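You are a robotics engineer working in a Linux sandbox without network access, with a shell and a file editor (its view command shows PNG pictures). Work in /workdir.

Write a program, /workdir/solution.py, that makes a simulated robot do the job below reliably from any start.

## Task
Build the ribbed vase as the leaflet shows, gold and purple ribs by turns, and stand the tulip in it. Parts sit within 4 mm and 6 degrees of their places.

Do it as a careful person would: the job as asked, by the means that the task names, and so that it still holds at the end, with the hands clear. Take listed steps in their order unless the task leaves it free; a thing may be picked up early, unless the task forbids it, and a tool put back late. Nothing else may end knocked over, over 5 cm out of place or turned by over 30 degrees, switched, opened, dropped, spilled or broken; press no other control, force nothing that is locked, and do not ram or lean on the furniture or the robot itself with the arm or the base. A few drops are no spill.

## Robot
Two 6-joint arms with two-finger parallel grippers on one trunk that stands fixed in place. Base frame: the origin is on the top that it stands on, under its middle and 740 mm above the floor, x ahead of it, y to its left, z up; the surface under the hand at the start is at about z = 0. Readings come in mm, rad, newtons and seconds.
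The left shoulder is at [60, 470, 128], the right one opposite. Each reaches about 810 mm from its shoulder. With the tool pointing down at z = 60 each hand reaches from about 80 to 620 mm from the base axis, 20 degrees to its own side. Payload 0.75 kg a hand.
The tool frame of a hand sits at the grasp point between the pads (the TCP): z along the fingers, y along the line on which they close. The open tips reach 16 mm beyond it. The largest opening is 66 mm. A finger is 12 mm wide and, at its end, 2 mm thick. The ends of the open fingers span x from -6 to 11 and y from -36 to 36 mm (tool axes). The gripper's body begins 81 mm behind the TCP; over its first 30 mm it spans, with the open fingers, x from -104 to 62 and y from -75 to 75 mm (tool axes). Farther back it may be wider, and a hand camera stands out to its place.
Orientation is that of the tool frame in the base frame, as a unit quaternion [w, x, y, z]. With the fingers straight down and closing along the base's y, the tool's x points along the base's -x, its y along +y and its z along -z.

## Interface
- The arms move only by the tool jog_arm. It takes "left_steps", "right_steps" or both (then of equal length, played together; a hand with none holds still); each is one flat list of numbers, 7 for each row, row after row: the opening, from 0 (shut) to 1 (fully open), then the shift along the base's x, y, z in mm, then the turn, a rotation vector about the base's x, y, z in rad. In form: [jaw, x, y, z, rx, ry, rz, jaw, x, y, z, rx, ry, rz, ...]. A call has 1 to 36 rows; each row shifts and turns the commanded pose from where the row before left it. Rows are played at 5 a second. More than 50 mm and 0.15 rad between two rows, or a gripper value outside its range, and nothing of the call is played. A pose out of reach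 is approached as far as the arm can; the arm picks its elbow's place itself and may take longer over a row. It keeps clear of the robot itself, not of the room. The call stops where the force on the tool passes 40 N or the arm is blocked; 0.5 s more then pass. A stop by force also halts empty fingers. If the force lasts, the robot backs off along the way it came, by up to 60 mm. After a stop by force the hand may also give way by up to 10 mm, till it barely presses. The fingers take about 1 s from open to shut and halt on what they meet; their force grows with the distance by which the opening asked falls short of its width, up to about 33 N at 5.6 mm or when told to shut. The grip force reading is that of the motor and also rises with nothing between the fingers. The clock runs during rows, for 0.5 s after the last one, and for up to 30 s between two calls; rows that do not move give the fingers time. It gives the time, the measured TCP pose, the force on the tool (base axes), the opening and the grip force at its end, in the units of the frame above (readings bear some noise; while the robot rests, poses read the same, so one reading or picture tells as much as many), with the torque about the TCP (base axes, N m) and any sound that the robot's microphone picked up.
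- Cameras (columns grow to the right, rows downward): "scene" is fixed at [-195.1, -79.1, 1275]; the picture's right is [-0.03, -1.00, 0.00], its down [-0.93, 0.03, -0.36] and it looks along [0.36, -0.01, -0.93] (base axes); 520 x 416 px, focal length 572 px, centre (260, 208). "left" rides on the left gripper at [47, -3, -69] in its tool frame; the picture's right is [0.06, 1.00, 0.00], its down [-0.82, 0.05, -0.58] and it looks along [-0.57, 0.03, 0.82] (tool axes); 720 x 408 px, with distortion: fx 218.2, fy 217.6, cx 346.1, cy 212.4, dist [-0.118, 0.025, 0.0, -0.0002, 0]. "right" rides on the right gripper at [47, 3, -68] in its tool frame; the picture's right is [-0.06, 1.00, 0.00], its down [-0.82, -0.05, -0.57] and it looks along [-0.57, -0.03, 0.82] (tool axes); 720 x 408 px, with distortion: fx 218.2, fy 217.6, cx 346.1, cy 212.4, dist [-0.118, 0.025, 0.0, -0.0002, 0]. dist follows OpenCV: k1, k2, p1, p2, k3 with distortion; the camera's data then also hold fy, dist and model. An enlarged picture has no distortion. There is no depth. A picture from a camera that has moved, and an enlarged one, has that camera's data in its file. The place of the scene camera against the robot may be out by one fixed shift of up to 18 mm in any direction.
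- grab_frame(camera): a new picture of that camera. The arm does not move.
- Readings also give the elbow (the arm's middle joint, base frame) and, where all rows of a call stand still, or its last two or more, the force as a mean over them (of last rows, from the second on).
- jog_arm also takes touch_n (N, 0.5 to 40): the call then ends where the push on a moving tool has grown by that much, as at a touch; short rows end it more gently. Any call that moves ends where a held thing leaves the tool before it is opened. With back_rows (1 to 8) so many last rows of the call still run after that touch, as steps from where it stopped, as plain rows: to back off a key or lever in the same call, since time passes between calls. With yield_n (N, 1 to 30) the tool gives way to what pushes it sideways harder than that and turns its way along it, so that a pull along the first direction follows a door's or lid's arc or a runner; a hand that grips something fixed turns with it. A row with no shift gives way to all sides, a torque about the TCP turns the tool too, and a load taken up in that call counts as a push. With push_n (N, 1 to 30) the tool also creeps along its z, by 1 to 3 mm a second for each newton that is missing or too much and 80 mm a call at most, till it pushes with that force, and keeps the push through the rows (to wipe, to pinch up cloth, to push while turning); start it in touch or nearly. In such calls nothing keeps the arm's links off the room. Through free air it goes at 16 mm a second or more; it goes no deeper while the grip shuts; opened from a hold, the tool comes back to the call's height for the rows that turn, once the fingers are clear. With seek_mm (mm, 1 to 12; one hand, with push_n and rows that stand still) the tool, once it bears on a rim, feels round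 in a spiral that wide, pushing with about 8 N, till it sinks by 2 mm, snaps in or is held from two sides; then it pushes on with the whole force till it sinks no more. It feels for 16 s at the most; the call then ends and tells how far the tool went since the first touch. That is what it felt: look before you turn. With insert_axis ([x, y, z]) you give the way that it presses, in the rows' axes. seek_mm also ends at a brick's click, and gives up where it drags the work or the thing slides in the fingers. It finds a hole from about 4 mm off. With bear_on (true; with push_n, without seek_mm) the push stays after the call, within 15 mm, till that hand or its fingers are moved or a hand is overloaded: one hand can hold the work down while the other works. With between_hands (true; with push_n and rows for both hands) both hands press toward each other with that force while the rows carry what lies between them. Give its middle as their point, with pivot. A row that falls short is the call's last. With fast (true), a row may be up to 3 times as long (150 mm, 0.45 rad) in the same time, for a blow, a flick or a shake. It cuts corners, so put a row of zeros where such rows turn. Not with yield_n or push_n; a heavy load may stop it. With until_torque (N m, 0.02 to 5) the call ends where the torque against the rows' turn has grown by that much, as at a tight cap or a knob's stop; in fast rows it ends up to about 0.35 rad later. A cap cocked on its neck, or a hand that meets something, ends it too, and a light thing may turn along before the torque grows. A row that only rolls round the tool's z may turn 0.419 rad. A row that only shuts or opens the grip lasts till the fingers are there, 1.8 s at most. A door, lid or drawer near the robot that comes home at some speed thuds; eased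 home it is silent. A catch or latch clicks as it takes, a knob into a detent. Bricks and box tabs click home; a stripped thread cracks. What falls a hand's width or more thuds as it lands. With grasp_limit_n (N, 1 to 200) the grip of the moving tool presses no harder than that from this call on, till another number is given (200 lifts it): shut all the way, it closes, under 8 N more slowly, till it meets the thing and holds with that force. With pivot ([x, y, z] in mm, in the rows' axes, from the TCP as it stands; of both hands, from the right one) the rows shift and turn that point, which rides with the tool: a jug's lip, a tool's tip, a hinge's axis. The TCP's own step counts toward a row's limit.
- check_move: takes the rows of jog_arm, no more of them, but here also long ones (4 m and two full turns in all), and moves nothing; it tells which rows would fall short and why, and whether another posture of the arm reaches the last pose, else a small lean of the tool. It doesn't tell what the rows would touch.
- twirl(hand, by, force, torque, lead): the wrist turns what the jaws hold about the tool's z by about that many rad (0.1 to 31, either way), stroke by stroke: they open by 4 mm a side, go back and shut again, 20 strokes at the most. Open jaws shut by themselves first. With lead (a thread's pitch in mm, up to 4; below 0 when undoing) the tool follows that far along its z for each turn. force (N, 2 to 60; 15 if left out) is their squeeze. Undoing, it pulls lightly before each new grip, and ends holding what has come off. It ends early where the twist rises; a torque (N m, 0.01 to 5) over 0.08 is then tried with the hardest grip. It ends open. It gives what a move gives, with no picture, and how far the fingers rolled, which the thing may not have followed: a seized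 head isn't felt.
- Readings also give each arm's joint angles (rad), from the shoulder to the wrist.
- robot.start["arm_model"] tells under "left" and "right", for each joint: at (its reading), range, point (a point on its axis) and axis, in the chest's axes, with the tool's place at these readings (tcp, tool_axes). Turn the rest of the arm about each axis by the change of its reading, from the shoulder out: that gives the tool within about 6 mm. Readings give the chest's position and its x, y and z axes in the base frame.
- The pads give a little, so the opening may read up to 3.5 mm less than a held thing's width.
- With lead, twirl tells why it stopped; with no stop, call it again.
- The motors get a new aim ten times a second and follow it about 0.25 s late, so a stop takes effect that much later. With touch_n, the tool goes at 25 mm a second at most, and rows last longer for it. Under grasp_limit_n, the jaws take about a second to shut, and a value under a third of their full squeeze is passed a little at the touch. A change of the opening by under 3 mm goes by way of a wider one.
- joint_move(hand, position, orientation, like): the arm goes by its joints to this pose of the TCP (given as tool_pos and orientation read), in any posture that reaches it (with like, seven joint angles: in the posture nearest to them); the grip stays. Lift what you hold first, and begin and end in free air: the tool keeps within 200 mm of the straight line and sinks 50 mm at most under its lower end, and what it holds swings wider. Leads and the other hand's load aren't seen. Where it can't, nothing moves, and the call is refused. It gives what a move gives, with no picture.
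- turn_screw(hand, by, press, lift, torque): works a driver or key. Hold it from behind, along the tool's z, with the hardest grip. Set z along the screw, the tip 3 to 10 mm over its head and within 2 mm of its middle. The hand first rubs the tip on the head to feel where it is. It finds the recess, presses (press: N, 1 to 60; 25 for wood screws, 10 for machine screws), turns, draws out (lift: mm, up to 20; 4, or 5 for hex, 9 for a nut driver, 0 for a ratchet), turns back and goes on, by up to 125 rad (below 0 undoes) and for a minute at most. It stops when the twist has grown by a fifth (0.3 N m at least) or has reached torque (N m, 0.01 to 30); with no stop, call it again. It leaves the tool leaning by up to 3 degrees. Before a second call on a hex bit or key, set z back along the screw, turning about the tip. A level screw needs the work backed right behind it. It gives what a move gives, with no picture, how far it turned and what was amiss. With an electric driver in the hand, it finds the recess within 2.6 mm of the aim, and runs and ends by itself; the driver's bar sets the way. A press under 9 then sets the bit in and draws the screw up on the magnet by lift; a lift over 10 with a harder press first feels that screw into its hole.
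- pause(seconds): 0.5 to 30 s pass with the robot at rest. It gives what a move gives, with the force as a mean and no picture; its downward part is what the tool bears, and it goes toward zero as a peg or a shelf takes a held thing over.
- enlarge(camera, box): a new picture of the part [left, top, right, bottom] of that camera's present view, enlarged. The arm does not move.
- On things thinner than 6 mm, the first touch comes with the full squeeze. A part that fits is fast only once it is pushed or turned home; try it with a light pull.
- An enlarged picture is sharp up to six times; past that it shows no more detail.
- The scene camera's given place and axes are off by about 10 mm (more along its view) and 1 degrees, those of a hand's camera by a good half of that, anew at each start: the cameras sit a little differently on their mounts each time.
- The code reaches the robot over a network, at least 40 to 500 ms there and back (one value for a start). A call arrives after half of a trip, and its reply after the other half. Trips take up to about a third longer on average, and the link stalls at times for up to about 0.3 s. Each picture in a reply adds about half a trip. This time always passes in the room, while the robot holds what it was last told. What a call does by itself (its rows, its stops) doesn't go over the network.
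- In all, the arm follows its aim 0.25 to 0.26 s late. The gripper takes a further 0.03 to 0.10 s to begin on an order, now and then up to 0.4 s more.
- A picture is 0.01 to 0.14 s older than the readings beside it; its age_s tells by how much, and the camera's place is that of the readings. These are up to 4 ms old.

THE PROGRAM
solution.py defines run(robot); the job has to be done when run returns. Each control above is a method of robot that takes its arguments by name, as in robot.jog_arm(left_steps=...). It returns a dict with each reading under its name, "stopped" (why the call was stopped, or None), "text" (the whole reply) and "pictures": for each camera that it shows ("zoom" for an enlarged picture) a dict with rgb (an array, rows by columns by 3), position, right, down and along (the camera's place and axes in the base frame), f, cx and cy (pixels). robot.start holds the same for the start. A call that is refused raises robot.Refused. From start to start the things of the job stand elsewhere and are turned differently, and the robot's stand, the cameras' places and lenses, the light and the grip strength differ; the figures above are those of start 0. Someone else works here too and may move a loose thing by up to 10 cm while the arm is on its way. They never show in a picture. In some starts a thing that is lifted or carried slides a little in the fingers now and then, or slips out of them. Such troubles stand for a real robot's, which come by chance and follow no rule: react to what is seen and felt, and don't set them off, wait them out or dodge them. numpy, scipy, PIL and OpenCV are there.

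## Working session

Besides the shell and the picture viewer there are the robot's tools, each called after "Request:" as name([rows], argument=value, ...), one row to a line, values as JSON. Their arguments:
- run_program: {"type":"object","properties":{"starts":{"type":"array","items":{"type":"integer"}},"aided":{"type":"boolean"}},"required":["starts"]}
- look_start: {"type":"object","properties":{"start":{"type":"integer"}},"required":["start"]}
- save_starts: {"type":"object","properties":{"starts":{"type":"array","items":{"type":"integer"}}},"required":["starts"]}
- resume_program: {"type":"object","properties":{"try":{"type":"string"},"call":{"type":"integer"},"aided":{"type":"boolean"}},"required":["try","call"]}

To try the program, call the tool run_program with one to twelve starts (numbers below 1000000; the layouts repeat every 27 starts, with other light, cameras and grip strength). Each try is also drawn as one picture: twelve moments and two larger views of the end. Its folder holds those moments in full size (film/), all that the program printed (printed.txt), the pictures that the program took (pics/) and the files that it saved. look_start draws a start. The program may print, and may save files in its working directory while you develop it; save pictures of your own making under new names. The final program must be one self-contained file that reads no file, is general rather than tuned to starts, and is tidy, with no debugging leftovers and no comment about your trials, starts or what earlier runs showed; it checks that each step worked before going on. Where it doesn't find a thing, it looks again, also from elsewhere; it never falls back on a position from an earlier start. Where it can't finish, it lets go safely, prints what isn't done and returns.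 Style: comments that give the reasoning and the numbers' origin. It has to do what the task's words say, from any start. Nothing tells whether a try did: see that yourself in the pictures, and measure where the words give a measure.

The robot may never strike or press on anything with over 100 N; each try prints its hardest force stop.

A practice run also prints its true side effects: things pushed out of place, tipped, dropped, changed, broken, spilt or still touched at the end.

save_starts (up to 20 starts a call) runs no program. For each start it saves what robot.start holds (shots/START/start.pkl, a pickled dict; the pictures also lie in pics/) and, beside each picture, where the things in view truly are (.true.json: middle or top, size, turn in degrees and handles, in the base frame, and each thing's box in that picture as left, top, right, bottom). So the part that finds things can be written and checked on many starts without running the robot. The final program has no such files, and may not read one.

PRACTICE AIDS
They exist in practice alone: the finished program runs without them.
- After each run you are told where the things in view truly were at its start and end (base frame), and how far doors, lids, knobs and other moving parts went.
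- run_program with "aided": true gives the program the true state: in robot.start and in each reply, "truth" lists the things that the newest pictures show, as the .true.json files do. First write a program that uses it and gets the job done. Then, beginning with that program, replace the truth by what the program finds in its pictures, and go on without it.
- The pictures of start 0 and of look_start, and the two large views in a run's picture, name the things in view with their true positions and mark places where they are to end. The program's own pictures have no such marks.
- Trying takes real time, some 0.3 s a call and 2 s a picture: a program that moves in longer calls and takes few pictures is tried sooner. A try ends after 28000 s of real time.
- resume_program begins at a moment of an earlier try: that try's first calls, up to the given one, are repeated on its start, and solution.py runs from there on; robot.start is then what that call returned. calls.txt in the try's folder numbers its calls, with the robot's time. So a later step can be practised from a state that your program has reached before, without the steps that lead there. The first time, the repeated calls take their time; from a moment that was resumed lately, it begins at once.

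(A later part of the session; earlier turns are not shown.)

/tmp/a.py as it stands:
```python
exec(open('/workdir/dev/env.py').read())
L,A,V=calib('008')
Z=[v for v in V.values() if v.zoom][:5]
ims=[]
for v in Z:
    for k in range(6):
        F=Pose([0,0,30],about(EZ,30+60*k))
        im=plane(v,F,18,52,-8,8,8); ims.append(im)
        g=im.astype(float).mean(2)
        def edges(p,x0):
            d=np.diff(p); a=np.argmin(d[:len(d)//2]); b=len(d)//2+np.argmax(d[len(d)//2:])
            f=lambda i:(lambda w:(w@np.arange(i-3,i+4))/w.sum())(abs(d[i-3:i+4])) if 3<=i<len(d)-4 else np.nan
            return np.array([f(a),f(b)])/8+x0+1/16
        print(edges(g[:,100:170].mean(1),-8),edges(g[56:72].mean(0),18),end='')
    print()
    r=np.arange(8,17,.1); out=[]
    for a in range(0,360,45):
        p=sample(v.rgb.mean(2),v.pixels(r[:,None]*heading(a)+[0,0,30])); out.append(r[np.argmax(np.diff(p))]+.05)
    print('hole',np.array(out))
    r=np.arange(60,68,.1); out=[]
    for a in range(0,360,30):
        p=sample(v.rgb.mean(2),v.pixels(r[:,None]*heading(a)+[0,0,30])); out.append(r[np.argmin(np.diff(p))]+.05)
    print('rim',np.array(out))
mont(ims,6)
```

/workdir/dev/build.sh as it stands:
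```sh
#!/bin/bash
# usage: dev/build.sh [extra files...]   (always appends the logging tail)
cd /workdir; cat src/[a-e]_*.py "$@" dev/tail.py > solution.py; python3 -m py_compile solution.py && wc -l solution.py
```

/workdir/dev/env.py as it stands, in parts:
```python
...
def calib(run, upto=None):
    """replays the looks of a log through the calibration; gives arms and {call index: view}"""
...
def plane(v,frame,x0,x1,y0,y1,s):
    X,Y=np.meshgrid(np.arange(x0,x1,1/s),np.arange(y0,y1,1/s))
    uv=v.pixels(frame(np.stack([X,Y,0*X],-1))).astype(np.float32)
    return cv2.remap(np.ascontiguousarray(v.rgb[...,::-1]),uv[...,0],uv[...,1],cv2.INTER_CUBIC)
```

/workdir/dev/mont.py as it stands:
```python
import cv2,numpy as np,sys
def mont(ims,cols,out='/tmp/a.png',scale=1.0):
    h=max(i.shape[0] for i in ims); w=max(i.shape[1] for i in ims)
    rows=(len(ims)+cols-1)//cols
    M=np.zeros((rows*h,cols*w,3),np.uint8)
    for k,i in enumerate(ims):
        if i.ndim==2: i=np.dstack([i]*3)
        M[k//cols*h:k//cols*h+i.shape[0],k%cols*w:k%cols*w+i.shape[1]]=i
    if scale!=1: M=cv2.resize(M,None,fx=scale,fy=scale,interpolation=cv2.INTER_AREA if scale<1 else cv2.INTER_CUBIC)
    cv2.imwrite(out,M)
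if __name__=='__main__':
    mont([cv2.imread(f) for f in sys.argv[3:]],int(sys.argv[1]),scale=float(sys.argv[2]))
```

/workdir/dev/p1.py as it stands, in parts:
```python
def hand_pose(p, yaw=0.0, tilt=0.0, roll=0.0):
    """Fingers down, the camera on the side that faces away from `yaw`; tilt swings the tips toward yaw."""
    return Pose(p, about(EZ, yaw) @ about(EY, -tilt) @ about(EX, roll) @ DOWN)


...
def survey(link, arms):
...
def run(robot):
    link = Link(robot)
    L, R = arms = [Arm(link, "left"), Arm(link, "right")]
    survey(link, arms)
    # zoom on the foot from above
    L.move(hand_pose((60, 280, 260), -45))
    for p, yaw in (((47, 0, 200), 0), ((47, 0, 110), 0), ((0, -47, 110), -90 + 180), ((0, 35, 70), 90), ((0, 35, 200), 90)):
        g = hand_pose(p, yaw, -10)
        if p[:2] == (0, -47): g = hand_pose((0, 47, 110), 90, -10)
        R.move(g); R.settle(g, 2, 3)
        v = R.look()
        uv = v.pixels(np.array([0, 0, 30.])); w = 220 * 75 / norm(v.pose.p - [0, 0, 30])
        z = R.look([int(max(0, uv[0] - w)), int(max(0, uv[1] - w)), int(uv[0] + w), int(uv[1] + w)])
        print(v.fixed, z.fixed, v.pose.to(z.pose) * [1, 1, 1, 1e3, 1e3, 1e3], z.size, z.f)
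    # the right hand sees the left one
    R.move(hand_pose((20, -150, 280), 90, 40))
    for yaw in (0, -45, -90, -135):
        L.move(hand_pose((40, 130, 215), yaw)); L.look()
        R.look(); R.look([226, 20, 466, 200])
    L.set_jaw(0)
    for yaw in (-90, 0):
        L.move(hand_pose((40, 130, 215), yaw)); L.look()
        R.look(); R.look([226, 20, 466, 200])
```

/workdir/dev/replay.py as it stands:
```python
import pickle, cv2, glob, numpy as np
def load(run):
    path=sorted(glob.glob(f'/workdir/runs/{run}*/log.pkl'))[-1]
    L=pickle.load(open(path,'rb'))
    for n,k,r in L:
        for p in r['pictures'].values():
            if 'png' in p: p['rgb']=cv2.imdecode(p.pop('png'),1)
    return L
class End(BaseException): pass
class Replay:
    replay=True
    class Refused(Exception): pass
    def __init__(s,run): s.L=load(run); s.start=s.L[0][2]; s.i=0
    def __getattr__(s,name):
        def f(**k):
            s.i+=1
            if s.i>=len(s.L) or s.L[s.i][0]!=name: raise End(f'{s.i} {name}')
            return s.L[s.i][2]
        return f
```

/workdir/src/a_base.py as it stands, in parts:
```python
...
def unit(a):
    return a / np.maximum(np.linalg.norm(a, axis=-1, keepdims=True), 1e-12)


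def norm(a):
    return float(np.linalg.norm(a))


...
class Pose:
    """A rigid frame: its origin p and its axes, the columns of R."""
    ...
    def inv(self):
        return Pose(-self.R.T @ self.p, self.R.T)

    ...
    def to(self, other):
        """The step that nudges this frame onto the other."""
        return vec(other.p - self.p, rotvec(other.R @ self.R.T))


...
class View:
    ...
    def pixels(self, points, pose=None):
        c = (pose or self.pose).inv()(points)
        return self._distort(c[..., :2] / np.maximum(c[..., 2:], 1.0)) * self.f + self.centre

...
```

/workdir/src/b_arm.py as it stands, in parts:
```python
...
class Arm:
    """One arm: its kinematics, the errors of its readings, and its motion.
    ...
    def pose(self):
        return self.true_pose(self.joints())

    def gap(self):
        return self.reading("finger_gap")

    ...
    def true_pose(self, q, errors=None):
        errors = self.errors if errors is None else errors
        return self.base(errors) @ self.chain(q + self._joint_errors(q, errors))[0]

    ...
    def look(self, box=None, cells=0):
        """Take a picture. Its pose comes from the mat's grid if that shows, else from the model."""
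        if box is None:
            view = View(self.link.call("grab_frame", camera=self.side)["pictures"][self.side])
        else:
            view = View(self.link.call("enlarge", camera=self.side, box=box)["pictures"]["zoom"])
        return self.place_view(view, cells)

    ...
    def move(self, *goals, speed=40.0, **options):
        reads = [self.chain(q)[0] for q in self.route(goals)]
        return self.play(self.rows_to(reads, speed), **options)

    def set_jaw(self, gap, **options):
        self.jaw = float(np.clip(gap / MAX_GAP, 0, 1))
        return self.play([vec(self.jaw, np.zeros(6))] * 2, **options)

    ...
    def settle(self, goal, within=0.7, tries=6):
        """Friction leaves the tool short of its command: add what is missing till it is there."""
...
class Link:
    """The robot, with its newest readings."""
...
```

View /tmp/b.png

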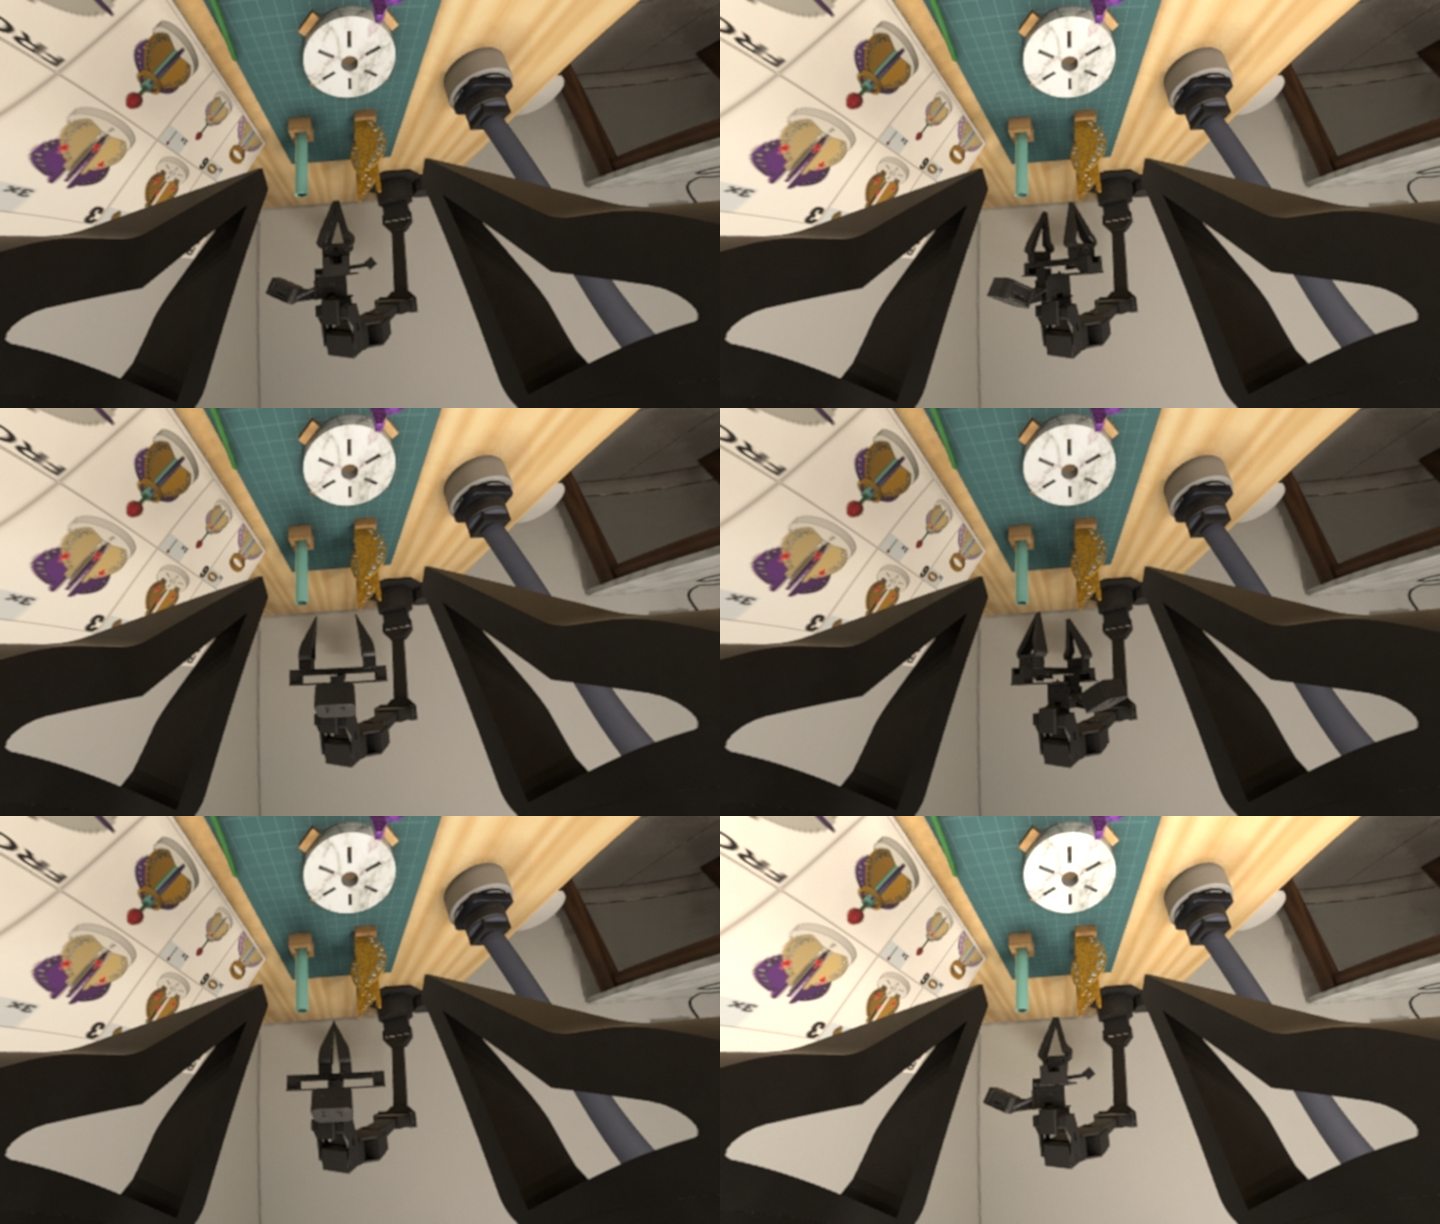

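```bash
cd /workdir; ls -la runs/008_start2 runs/006_start2; cat runs/008_start2/printed.txt | tail -5; cat runs/008_start2/calls.txt | cut -c1-200 | head -20; cat runs/008_start2/pics/028_zoom.json; du -sh runs/008_start2/pics
```

```text
runs/006_start2:
total 48876
drwxr-xr-x  4 agent agent     4096 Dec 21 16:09 .
drwxr-xr-x 10 agent agent     4096 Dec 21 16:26 ..
-rw-r--r--  1 agent agent     2379 Jan  1  1970 calls.txt
drwxr-xr-x  2 agent agent     4096 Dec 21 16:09 film
-rw-r--r--  1 agent agent  1364978 Jan  1  1970 film.png
-rw-r--r--  1 agent agent 48646509 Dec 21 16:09 log.pkl
drwxr-xr-x  2 agent agent     4096 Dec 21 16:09 pics
-rw-r--r--  1 agent agent     7944 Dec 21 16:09 printed.txt
-rw-r--r--  1 agent agent     2736 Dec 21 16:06 solution.py

runs/008_start2:
total 1412
drwxr-xr-x  4 agent agent    4096 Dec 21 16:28 .
drwxr-xr-x 10 agent agent    4096 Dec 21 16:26 ..
-rw-r--r--  1 agent agent    1350 Jan  1  1970 calls.txt
drwxr-xr-x  2 agent agent    4096 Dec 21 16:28 film
-rw-r--r--  1 agent agent 1385358 Jan  1  1970 film.png
drwxr-xr-x  2 agent agent    4096 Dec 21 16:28 pics
-rw-r--r--  1 agent agent     936 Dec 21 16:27 printed.txt
-rw-r--r--  1 agent agent   30133 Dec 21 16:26 solution.py
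True True [ 0.5 -0.   0.1 -0.2  1.8  0.3] [720 411] [579.9 579.9]
True True [ 0.2  0.1 -0.  -0.   1.2  0.3] [720 411] [408.7 408.7]
True True [ 0.3 -0.1  0.2  3.6  0.4  0.1] [720 411] [403.2 403.2]
True True [ 0.1 -0.   0.4  1.4  0.3  0.1] [720 411] [315.2 315.2]
True True [ 0.2 -0.6  0.5  1.7  0.7 -0.3] [720 411] [582.2 582.2]
1 3.5 s jog_arm
2 3.7 s grab_frame
3 4.1 s grab_frame
4 7.1 s jog_arm
5 7.2 s grab_frame
6 7.7 s grab_frame
7 11.9 s jog_arm
8 12.0 s grab_frame
9 12.5 s grab_frame
10 17.7 s jog_arm
11 17.9 s grab_frame
12 18.2 s grab_frame
13 23.6 s jog_arm
14 23.8 s grab_frame
15 24.2 s grab_frame
16 26.8 s jog_arm
17 26.9 s grab_frame
18 27.5 s grab_frame
19 30.6 s jog_arm
20 33.0 s jog_arm
{"position": [229.4, -48.5, 279.2], "right": [0.0532, 0.9984, 0.0212], "down": [0.9113, -0.0572, 0.4078], "along": [0.4082, -0.0024, -0.9129], "f": 579.9, "cx": 373.6, "cy": 551.8, "age_s": 0.035}16M	runs/008_start2/pics
```

```bash
cd /workdir; cat > dev/tail.py <<'E'


# ======================= development only
import pickle as _pickle
np.set_printoptions(precision=1, suppress=True, linewidth=200)
class _Rec:
    def __init__(s, robot):
        s._r = robot; s.start = robot.start; s.Refused = robot.Refused; s.log = []; s.add('start', {}, robot.start)
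    def add(s, n, k, r):
        s.log.append((n, k, {**r, 'pictures': {c: {a: b for a, b in p.items() if a != 'rgb'} for c, p in r['pictures'].items()}}))
    def __getattr__(s, name):
        def f(**k):
            r = getattr(s._r, name)(**k); s.add(name, k, r); return r
        return f
_run = run
def run(robot):
    if type(robot).__name__ == 'Replay': return _run(robot)
    rec = _Rec(robot)
    try: _run(rec)
    finally: _pickle.dump(rec.log, open('log.pkl', 'wb'))
E
python3 - <<'E'
s=open('/workdir/dev/replay.py').read()
s=s.replace("""    for n,k,r in L:
        for p in r['pictures'].values():
            if 'png' in p: p['rgb']=cv2.imdecode(p.pop('png'),1)
""","""    files={}
    for f in sorted(glob.glob(path[:-7]+'pics/*.png'),key=lambda f:int(f.split('/')[-1].split('_')[0])): files.setdefault(f.split('_')[-1][:-4],[]).append(f)
    for n,k,r in L:
        for c,p in r['pictures'].items():
            if 'rgb' not in p: p['file']=files[c].pop(0); p['rgb']=cv2.imread(p['file'])[...,::-1].copy()
""")
open('/workdir/dev/replay.py','w').write(s)
s=open('/workdir/dev/p1.py').read()
s=s.replace("for p, yaw in (((47, 0, 200), 0), ((47, 0, 110), 0), ((0, -47, 110), -90 + 180), ((0, 35, 70), 90), ((0, 35, 200), 90)):","for p, yaw in (((47, 0, 200), 0), ((47, 0, 130), 0), ((0, 35, 200), 90)):")
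s=s.replace("R.look([226, 20, 466, 200])","R.look([226, 180, 466, 380])")
s=s.replace("""    L.set_jaw(0)
""","""    L.set_jaw(0)
""")
s+='''    L.move(hand_pose((60, 280, 260), -45))
    # pick the first purple rib
    R.move(hand_pose((-43, -135, 215)))
    R.set_jaw(26)
    R.look()
    g = hand_pose((-43, -135, 175)); R.move(g); print(R.settle(g)); v = R.look(); print(v.fixed, v.tool.to(g))
    print(R.settle(g))
    g = hand_pose((-43, -135, 92)); print(R.move(g, speed=15), R.settle(g)); v = R.look(); print(v.fixed, v.tool.to(g))
    R.set_jaw(0); print('gap', R.gap()); v = R.look(); print(v.fixed, v.tool.to(g))
    print(R.move(hand_pose((-43, -135, 130)), speed=8)); v = R.look(); print(v.fixed, v.tool.p, R.gap())
    R.move(hand_pose((-43, -135, 260)), hand_pose((-48, 0, 260)), hand_pose((-48, 0, 140)))
    v = R.look(); print(v.fixed, v.tool.p, R.gap())
    for p, yaw, tilt in (((0, 230, 220), -90, 35), ((40, 230, 200), -70, 35)):
        L.move(hand_pose(p, yaw, tilt)); v = L.look()
        for c, half in (([-40, 0, 120], 110), ([-35, 0, 65], 40)):
            uv = v.pixels(np.array(c)); w = 220 * half / norm(v.pose.p - c)
            L.look([int(max(0, uv[0] - w)), int(max(0, uv[1] - w)), int(uv[0] + w), int(uv[1] + w)])
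'''
open('/workdir/dev/p1.py','w').write(s)
E
dev/build.sh dev/p1.py
```

```text
679 solution.py
```

Request:
run_program(starts=[2], aided=true)

```text
start 2: the program ran to its end; ended at 109 s after 92 calls; force stops 0; side effects: vase rib is still touched; picture: runs/009_start2/film.png
truly, at the start (base frame, mm): gold vase rib middle [180.0, 85.0, 84.0], turned -180.0 degrees; purple vase rib middle [180.0, -185.0, 84.0], turned -180.0 degrees; gold vase rib middle [190.0, 140.0, 84.0], turned 0.0 degrees; purple vase rib middle [190.0, -240.0, 84.0], turned 0.0 degrees; gold vase rib middle [180.0, 195.0, 84.0], turned -180.0 degrees; purple vase rib middle [180.0, -295.0, 84.0], turned -180.0 degrees; teal vase tube middle [315.0, 100.0, 87.0], turned -90.0 degrees; gold vase collar middle [96.0, -304.0, 14.0], turned -170.0 degrees; red glitter tulip middle [358.0, -171.0, 19.0], turned -9.0 degrees; marble vase foot middle [215.0, -50.0, 19.0], turned -90.0 degrees; teal project board middle [240.0, -50.0, 22.0], turned -90.0 degrees; vase leaflet middle [510.0, -50.0, 133.0], turned -90.0 degrees
truly, at the end (base frame, mm): gold vase rib middle [180.0, 85.0, 84.0], turned -180.0 degrees; purple vase rib middle [175.0, -54.0, 137.0], turned -180.0 degrees; gold vase rib middle [190.0, 140.0, 84.0], turned 0.0 degrees; purple vase rib middle [190.0, -240.0, 84.0], turned 0.0 degrees; gold vase rib middle [180.0, 195.0, 84.0], turned -180.0 degrees; purple vase rib middle [180.0, -295.0, 84.0], turned -180.0 degrees; teal vase tube middle [315.0, 100.0, 87.0], turned -90.0 degrees; gold vase collar middle [96.0, -304.0, 14.0], turned -170.0 degrees; red glitter tulip middle [358.0, -171.0, 19.0], turned -9.0 degrees; marble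 vase foot middle [215.0, -50.0, 19.0], turned -90.0 degrees; teal project board middle [240.0, -50.0, 22.0], turned -90.0 degrees; vase leaflet middle [510.0, -50.0, 133.0], turned -90.0 degrees
l 1 pred [ 3.6  0.9 -0.4] goal [ 2.6  4.8 -0.4] | r 1 pred [ 1.5 -1.2 -1.4] goal [ 1.1  2.  -1. ] | 
l 1 pred [ 7.4 -3.2 -0.5] goal [ 9.1 -6.5 -8.4] | r 1 pred [-3.6 -0.8  0.3] goal [-2.7  2.   1.8] | 
l 0 pred [-0.2 -0.5 -0.1] goal [-2.4  4.4  0.2] | r 0 pred [ 1.   0.5 -0.2] goal [-1.4 -4.7  4.7] | 
l 1 pred [ 0.2 -1.2  1.3] goal [-0.  -3.3 -7.4] | r 1 pred [-0.6 -2.1  0.4] goal [ 0.5 -1.5 -0.5] | 
l 1 pred [-0.5 -0.3 -1.5] goal [-0.4 -0.1 -6.9] | r 1 pred [0.8 0.1 2.7] goal [3.4 1.2 3.6] | 
l 1 pred [ 0.4  0.6 -0.1] goal [-0.1  0.  -6.7] | r 1 pred [-0.1 -0.9 -2.3] goal [-0.6 -1.1 -1.5] | 
True True [ 0.2 -0.4  0.7  2.2  0.4  0.1] [720 411] [579.9 579.9]
True True [ 0.2 -0.1 -0.1 -0.1  1.4  0.2] [720 411] [432.7 432.7]
True True [ 0.  -0.5  0.3  1.8  1.   0.4] [720 411] [592.8 592.8]
1.6458744096415778
True [ 0.4  1.3  1.8  0.  -0.   0. ]
0.3544465346150694
None 1.323627442565843
True [ 0.8 -0.9  0.6  0.  -0.   0. ]
gap 5.7
True [ 0.1 -1.2  0.2  0.   0.   0. ]
None
True [ -44.7 -139.7  125.4] 5.6
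True [-48.   -3.1 146.7] 5.9
```

```bash
cd /workdir; sed -i "s/calib('008')/calib('009')/; s/if v.zoom\]\[:5\]/if v.zoom][:3]/" /tmp/a.py; python3 /tmp/a.py; python3 dev/mont.py 3 0.9 $(ls runs/009_start2/pics/*.png | tail -12)
```

```text
[-2.5  2.9] [25.2 47.4][-2.6  2.9] [25.2 47.7][-2.8  2.7] [25.3 47.7][-2.9  2.5] [25.1 47.4][-2.9  2.6] [24.8 47.2][-2.6  2.8] [24.9 47.2]
hole [12.3 12.4 12.5 12.6 12.4 12.4 12.2 12.1]
rim [64.2 64.6 64.7 64.9 64.8 64.8 60.  64.7 64.6 64.4 64.5 64.4]
[-2.6  2.8] [24.9 47.2][-2.6  2.9] [25.1 47.3][-2.7  2.8] [25.1 47.4][-2.8  2.7] [25.  47.4][-2.9  2.7] [25.  47.3][-2.8  2.6] [24.9 47.2]
hole [12.2 12.2 12.5 12.4 12.4 12.3 12.4 12.1]
rim [64.2 64.4 64.4 64.6 64.5 62.9 62.7 67.6 64.5 64.4 64.4 64.4]
[-2.5  2.7] [25.  47.3][-2.4  2.8] [25.1 47.2][-2.6  2.7] [25.3 47.5][-2.8  2.5] [25.2 47.6][-2.8  2.5] [25.1 47.5][-2.6  2.7] [24.9 47.3]
hole [12.  12.3 12.  12.4 12.7 12.4 12.4 12.3]
rim [64.4 64.6 64.6 64.5 64.8 64.8 65.1 64.8 64.6 64.4 64.5 64.5]
```

View /tmp/a.png

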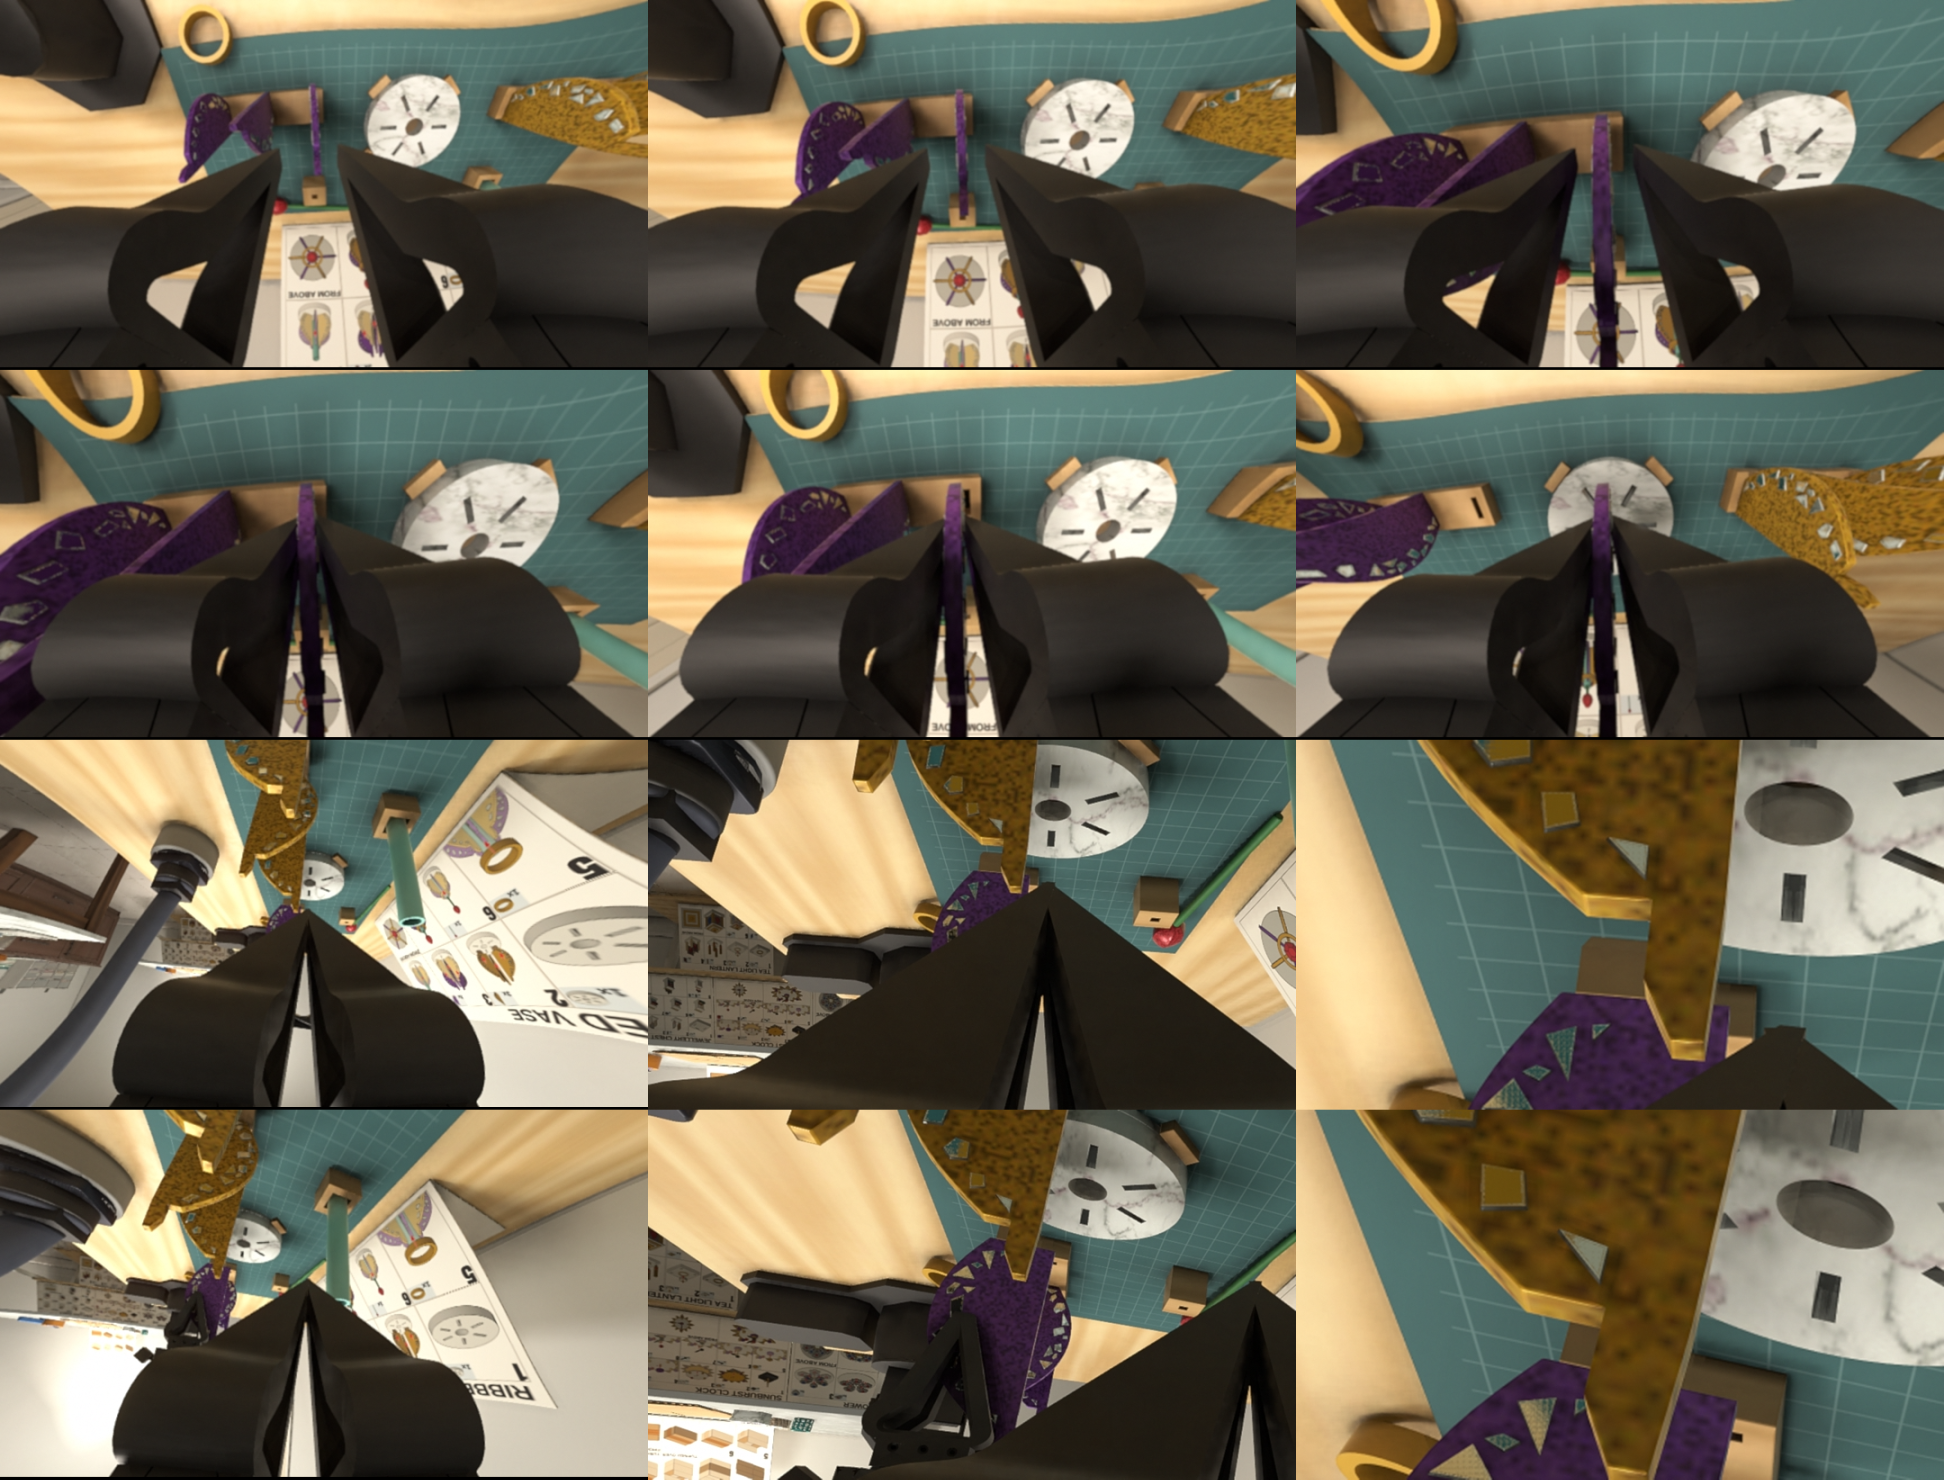

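```bash
cd /workdir; python3 - <<'E'
s=open('/workdir/dev/p1.py').read()
head=s[:s.index('def run(robot)')]
open('/workdir/dev/p0.py','w').write(head)
E
cat > dev/p2.py <<'E'
def run(robot):
    link = Link(robot)
    L, R = arms = [Arm(link, "left"), Arm(link, "right")]
    survey(link, arms)
    L.move(hand_pose((60, 280, 260), -45))
    R.move(hand_pose((-43, -135, 215)))
    R.set_jaw(26)
    R.look()
    g = hand_pose((-40, -135, 175)); R.move(g); print(R.settle(g)); v = R.look(); print(v.fixed, v.tool.to(g))
    g = hand_pose((-40, -135, 92)); print(R.move(g, speed=15), R.settle(g)); v = R.look(); print(v.fixed, v.tool.to(g))
    R.set_jaw(0); print('gap', R.gap()); v = R.look(); print(v.fixed, v.tool.to(g))
    print(R.move(hand_pose((-40, -135, 130)), speed=8)); v = R.look(); print(v.fixed, v.tool.p, R.gap())
    R.move(hand_pose((-40, -135, 270)))
    v = R.look(); uv = v.pixels(np.array([-30, -135, 27.])); R.look([int(uv[0] - 60), int(max(0, uv[1] - 34)), int(uv[0] + 60), int(uv[1] + 34)])
    for g in (hand_pose((0, -20, 300)), hand_pose((0, -20, 300), 60)):
        R.move(g)
        v = R.look(); print(v.fixed, v.tool.p, R.gap())
        L.move(hand_pose((10, 140, 260), -90, 40)); v = L.look()
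        for c, half in (([0, -20, 300], 110), ([10, -20, 225], 30)):
            uv = v.pixels(np.array(c)); w = 220 * half / norm(v.pose.p - c)
            L.look([int(max(0, uv[0] - w)), int(max(0, uv[1] - w)), int(uv[0] + w), int(uv[1] + w)])
    L.move(hand_pose((60, 280, 260), -45))
    R.move(hand_pose((-46, 0, 260)), hand_pose((-46, 0, 140))); R.look()
    R.move(hand_pose((-46, 0, 140), -30)); R.look()
E
dev/build.sh dev/p0.py dev/p2.py
cat > /tmp/b.py <<'E'
exec(open('/workdir/dev/env.py').read())
L,A,V=calib('009')
Z=[v for v in V.values() if v.zoom][3:9]
ims=[]
for v in Z:
    T=A['left'].true_pose(v.q['left'])
    n=unit(T.inv()(v.pose.p)*[1,1,0]); print(n)
    a=0 if abs(n[1])>abs(n[0]) else 1
    F=T@Pose([0,0,0],np.array([[1,0,0],[0,0,1],[0,-1,0]]).T if a==0 else np.array([[0,1,0],[0,0,1],[1,0,0]]).T)
    im=plane(v,F,-120,120,-190,30,3); im=np.clip(im*1.8,0,255).astype(np.uint8)
    for x in range(-120,120,20): cv2.line(im,((x+120)*3,0),((x+120)*3,660),(0,0,255) if x==0 else (255,128,0),1); cv2.putText(im,str(x),((x+120)*3,12),0,.4,(0,0,0))
    for z in range(-180,30,20): cv2.line(im,(0,(z+190)*3),(720,(z+190)*3),(0,0,255) if z==0 else (255,128,0),1); cv2.putText(im,str(z),(0,(z+190)*3),0,.4,(0,0,0))
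    ims.append(im); print(T.inv()(v.pose.p))
mont([ims[i] for i in (0,2,4,5)],2,out='/tmp/b.png')
E
python3 /tmp/b.py
```

```text
663 solution.py
[ 0. -1. -0.]
[  14.9 -360.4  -90.2]
[-0.7 -0.7 -0. ]
[-241.9 -265.7  -90.5]
[-1.  -0.1 -0. ]
[-359.   -19.   -91.1]
[-0.8  0.7 -0. ]
[-269.7  237.4  -94.7]
[-1.  -0.1 -0. ]
[-357.3  -20.2  -95.5]
[ 0. -1. -0.]
[  17.2 -355.7 -102.2]
```

Request:
run_program(starts=[2], aided=true)

```text
start 2: the program ran to its end; ended at 74 s after 57 calls; force stops 0; side effects: vase rib is still touched; picture: runs/010_start2/film.png
truly, at the start (base frame, mm): gold vase rib middle [180.0, 85.0, 84.0], turned -180.0 degrees; purple vase rib middle [180.0, -185.0, 84.0], turned -180.0 degrees; gold vase rib middle [190.0, 140.0, 84.0], turned 0.0 degrees; purple vase rib middle [190.0, -240.0, 84.0], turned 0.0 degrees; gold vase rib middle [180.0, 195.0, 84.0], turned -180.0 degrees; purple vase rib middle [180.0, -295.0, 84.0], turned -180.0 degrees; teal vase tube middle [315.0, 100.0, 87.0], turned -90.0 degrees; gold vase collar middle [96.0, -304.0, 14.0], turned -170.0 degrees; red glitter tulip middle [358.0, -171.0, 19.0], turned -9.0 degrees; marble vase foot middle [215.0, -50.0, 19.0], turned -90.0 degrees; teal project board middle [240.0, -50.0, 22.0], turned -90.0 degrees; vase leaflet middle [510.0, -50.0, 133.0], turned -90.0 degrees
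truly, at the end (base frame, mm): gold vase rib middle [180.0, 85.0, 84.0], turned -180.0 degrees; purple vase rib middle [172.0, -55.0, 131.0], turned 150.0 degrees; gold vase rib middle [190.0, 140.0, 84.0], turned 0.0 degrees; purple vase rib middle [190.0, -240.0, 84.0], turned 0.0 degrees; gold vase rib middle [180.0, 195.0, 84.0], turned -180.0 degrees; purple vase rib middle [180.0, -295.0, 84.0], turned -180.0 degrees; teal vase tube middle [315.0, 100.0, 87.0], turned -90.0 degrees; gold vase collar middle [96.0, -304.0, 14.0], turned -170.0 degrees; red glitter tulip middle [358.0, -171.0, 19.0], turned -9.0 degrees; marble vase foot middle [215.0, -50.0, 19.0], turned -90.0 degrees; teal project board middle [240.0, -50.0, 22.0], turned -90.0 degrees; vase leaflet middle [510.0, -50.0, 133.0], turned -90.0 degrees
l 1 pred [ 3.4  1.2 -0.4] goal [ 1.9  5.7 -0.5] | r 1 pred [ 1.6 -1.1 -1.6] goal [ 1.4  2.  -1.7] | 
l 1 pred [ 7.1 -3.7  0.6] goal [ 9.2 -7.2 -7.3] | r 1 pred [-3.5 -1.2  0.7] goal [-2.   1.7  1.6] | 
l 0 pred [-0.5 -0.3 -0.2] goal [-2.5  4.2 -0.8] | r 0 pred [ 1.2  0.5 -0.1] goal [-1.4 -4.   5.1] | 
l 1 pred [ 0.3 -1.1  0.8] goal [ 0.5 -3.1 -9.2] | r 1 pred [-0.7 -1.5  0.9] goal [ 0.3 -1.2  1.2] | 
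l 1 pred [-0.8 -0.3 -2.5] goal [-0.1 -1.  -9.2] | r 1 pred [ 1.  -0.   2.1] goal [3.2 0.3 4.1] | 
l 1 pred [-0.2  0.2 -0.2] goal [ 0.2 -0.4 -7.5] | r 1 pred [-0.3 -1.5 -2.8] goal [-1.5 -2.  -0.7] | 
0.5245362372300476
True [-0.4  0.3  1.   0.  -0.   0. ]
None 1.6832752508363102
True [-0.7  1.1  2.5  0.  -0.   0. ]
gap 5.7
True [-1.3 -0.1  2.1 -0.  -0.  -0. ]
None
True [ -41.6 -139.7  127.4] 5.7
True [  0.4 -21.3 306.7] 5.7
True [ -2.9 -20.4 307.5] 5.7
```

View /tmp/b.png

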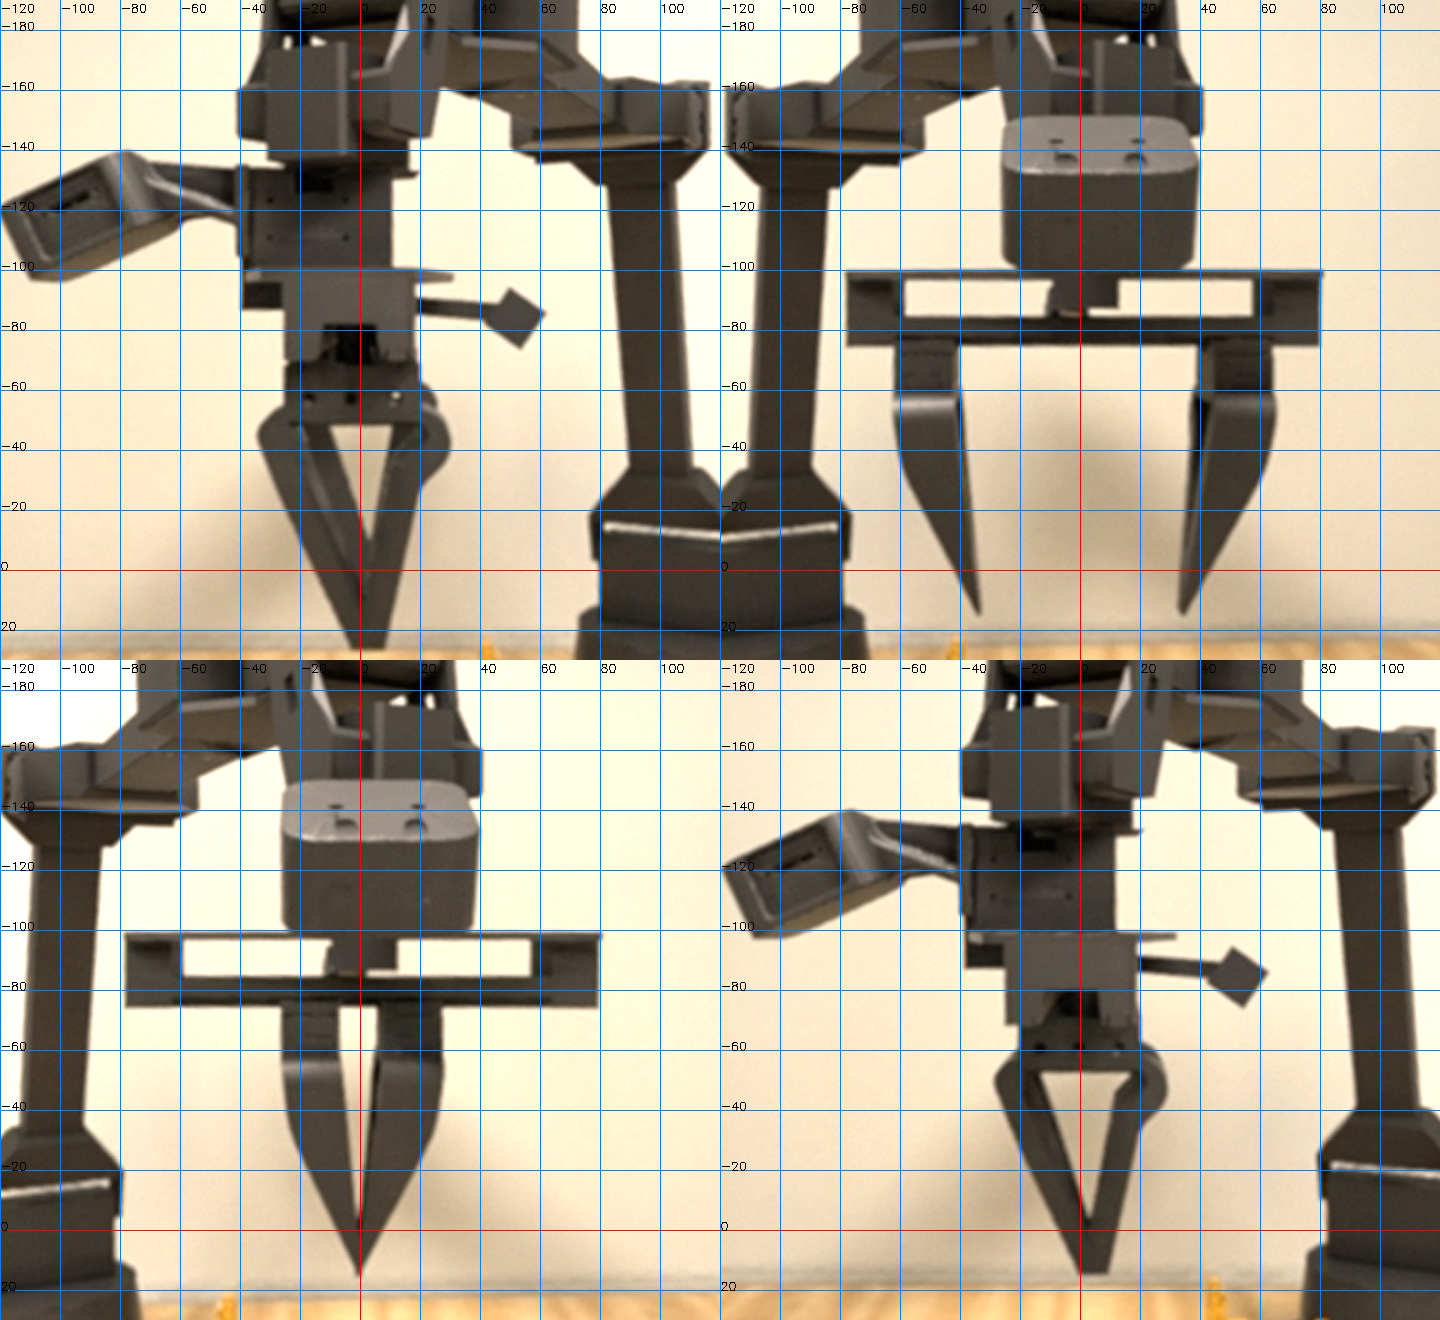

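```bash
cd /workdir; python3 dev/mont.py 3 0.9 $(ls runs/010_start2/pics/*.png | tail -12)
```

```text
(no output)
```

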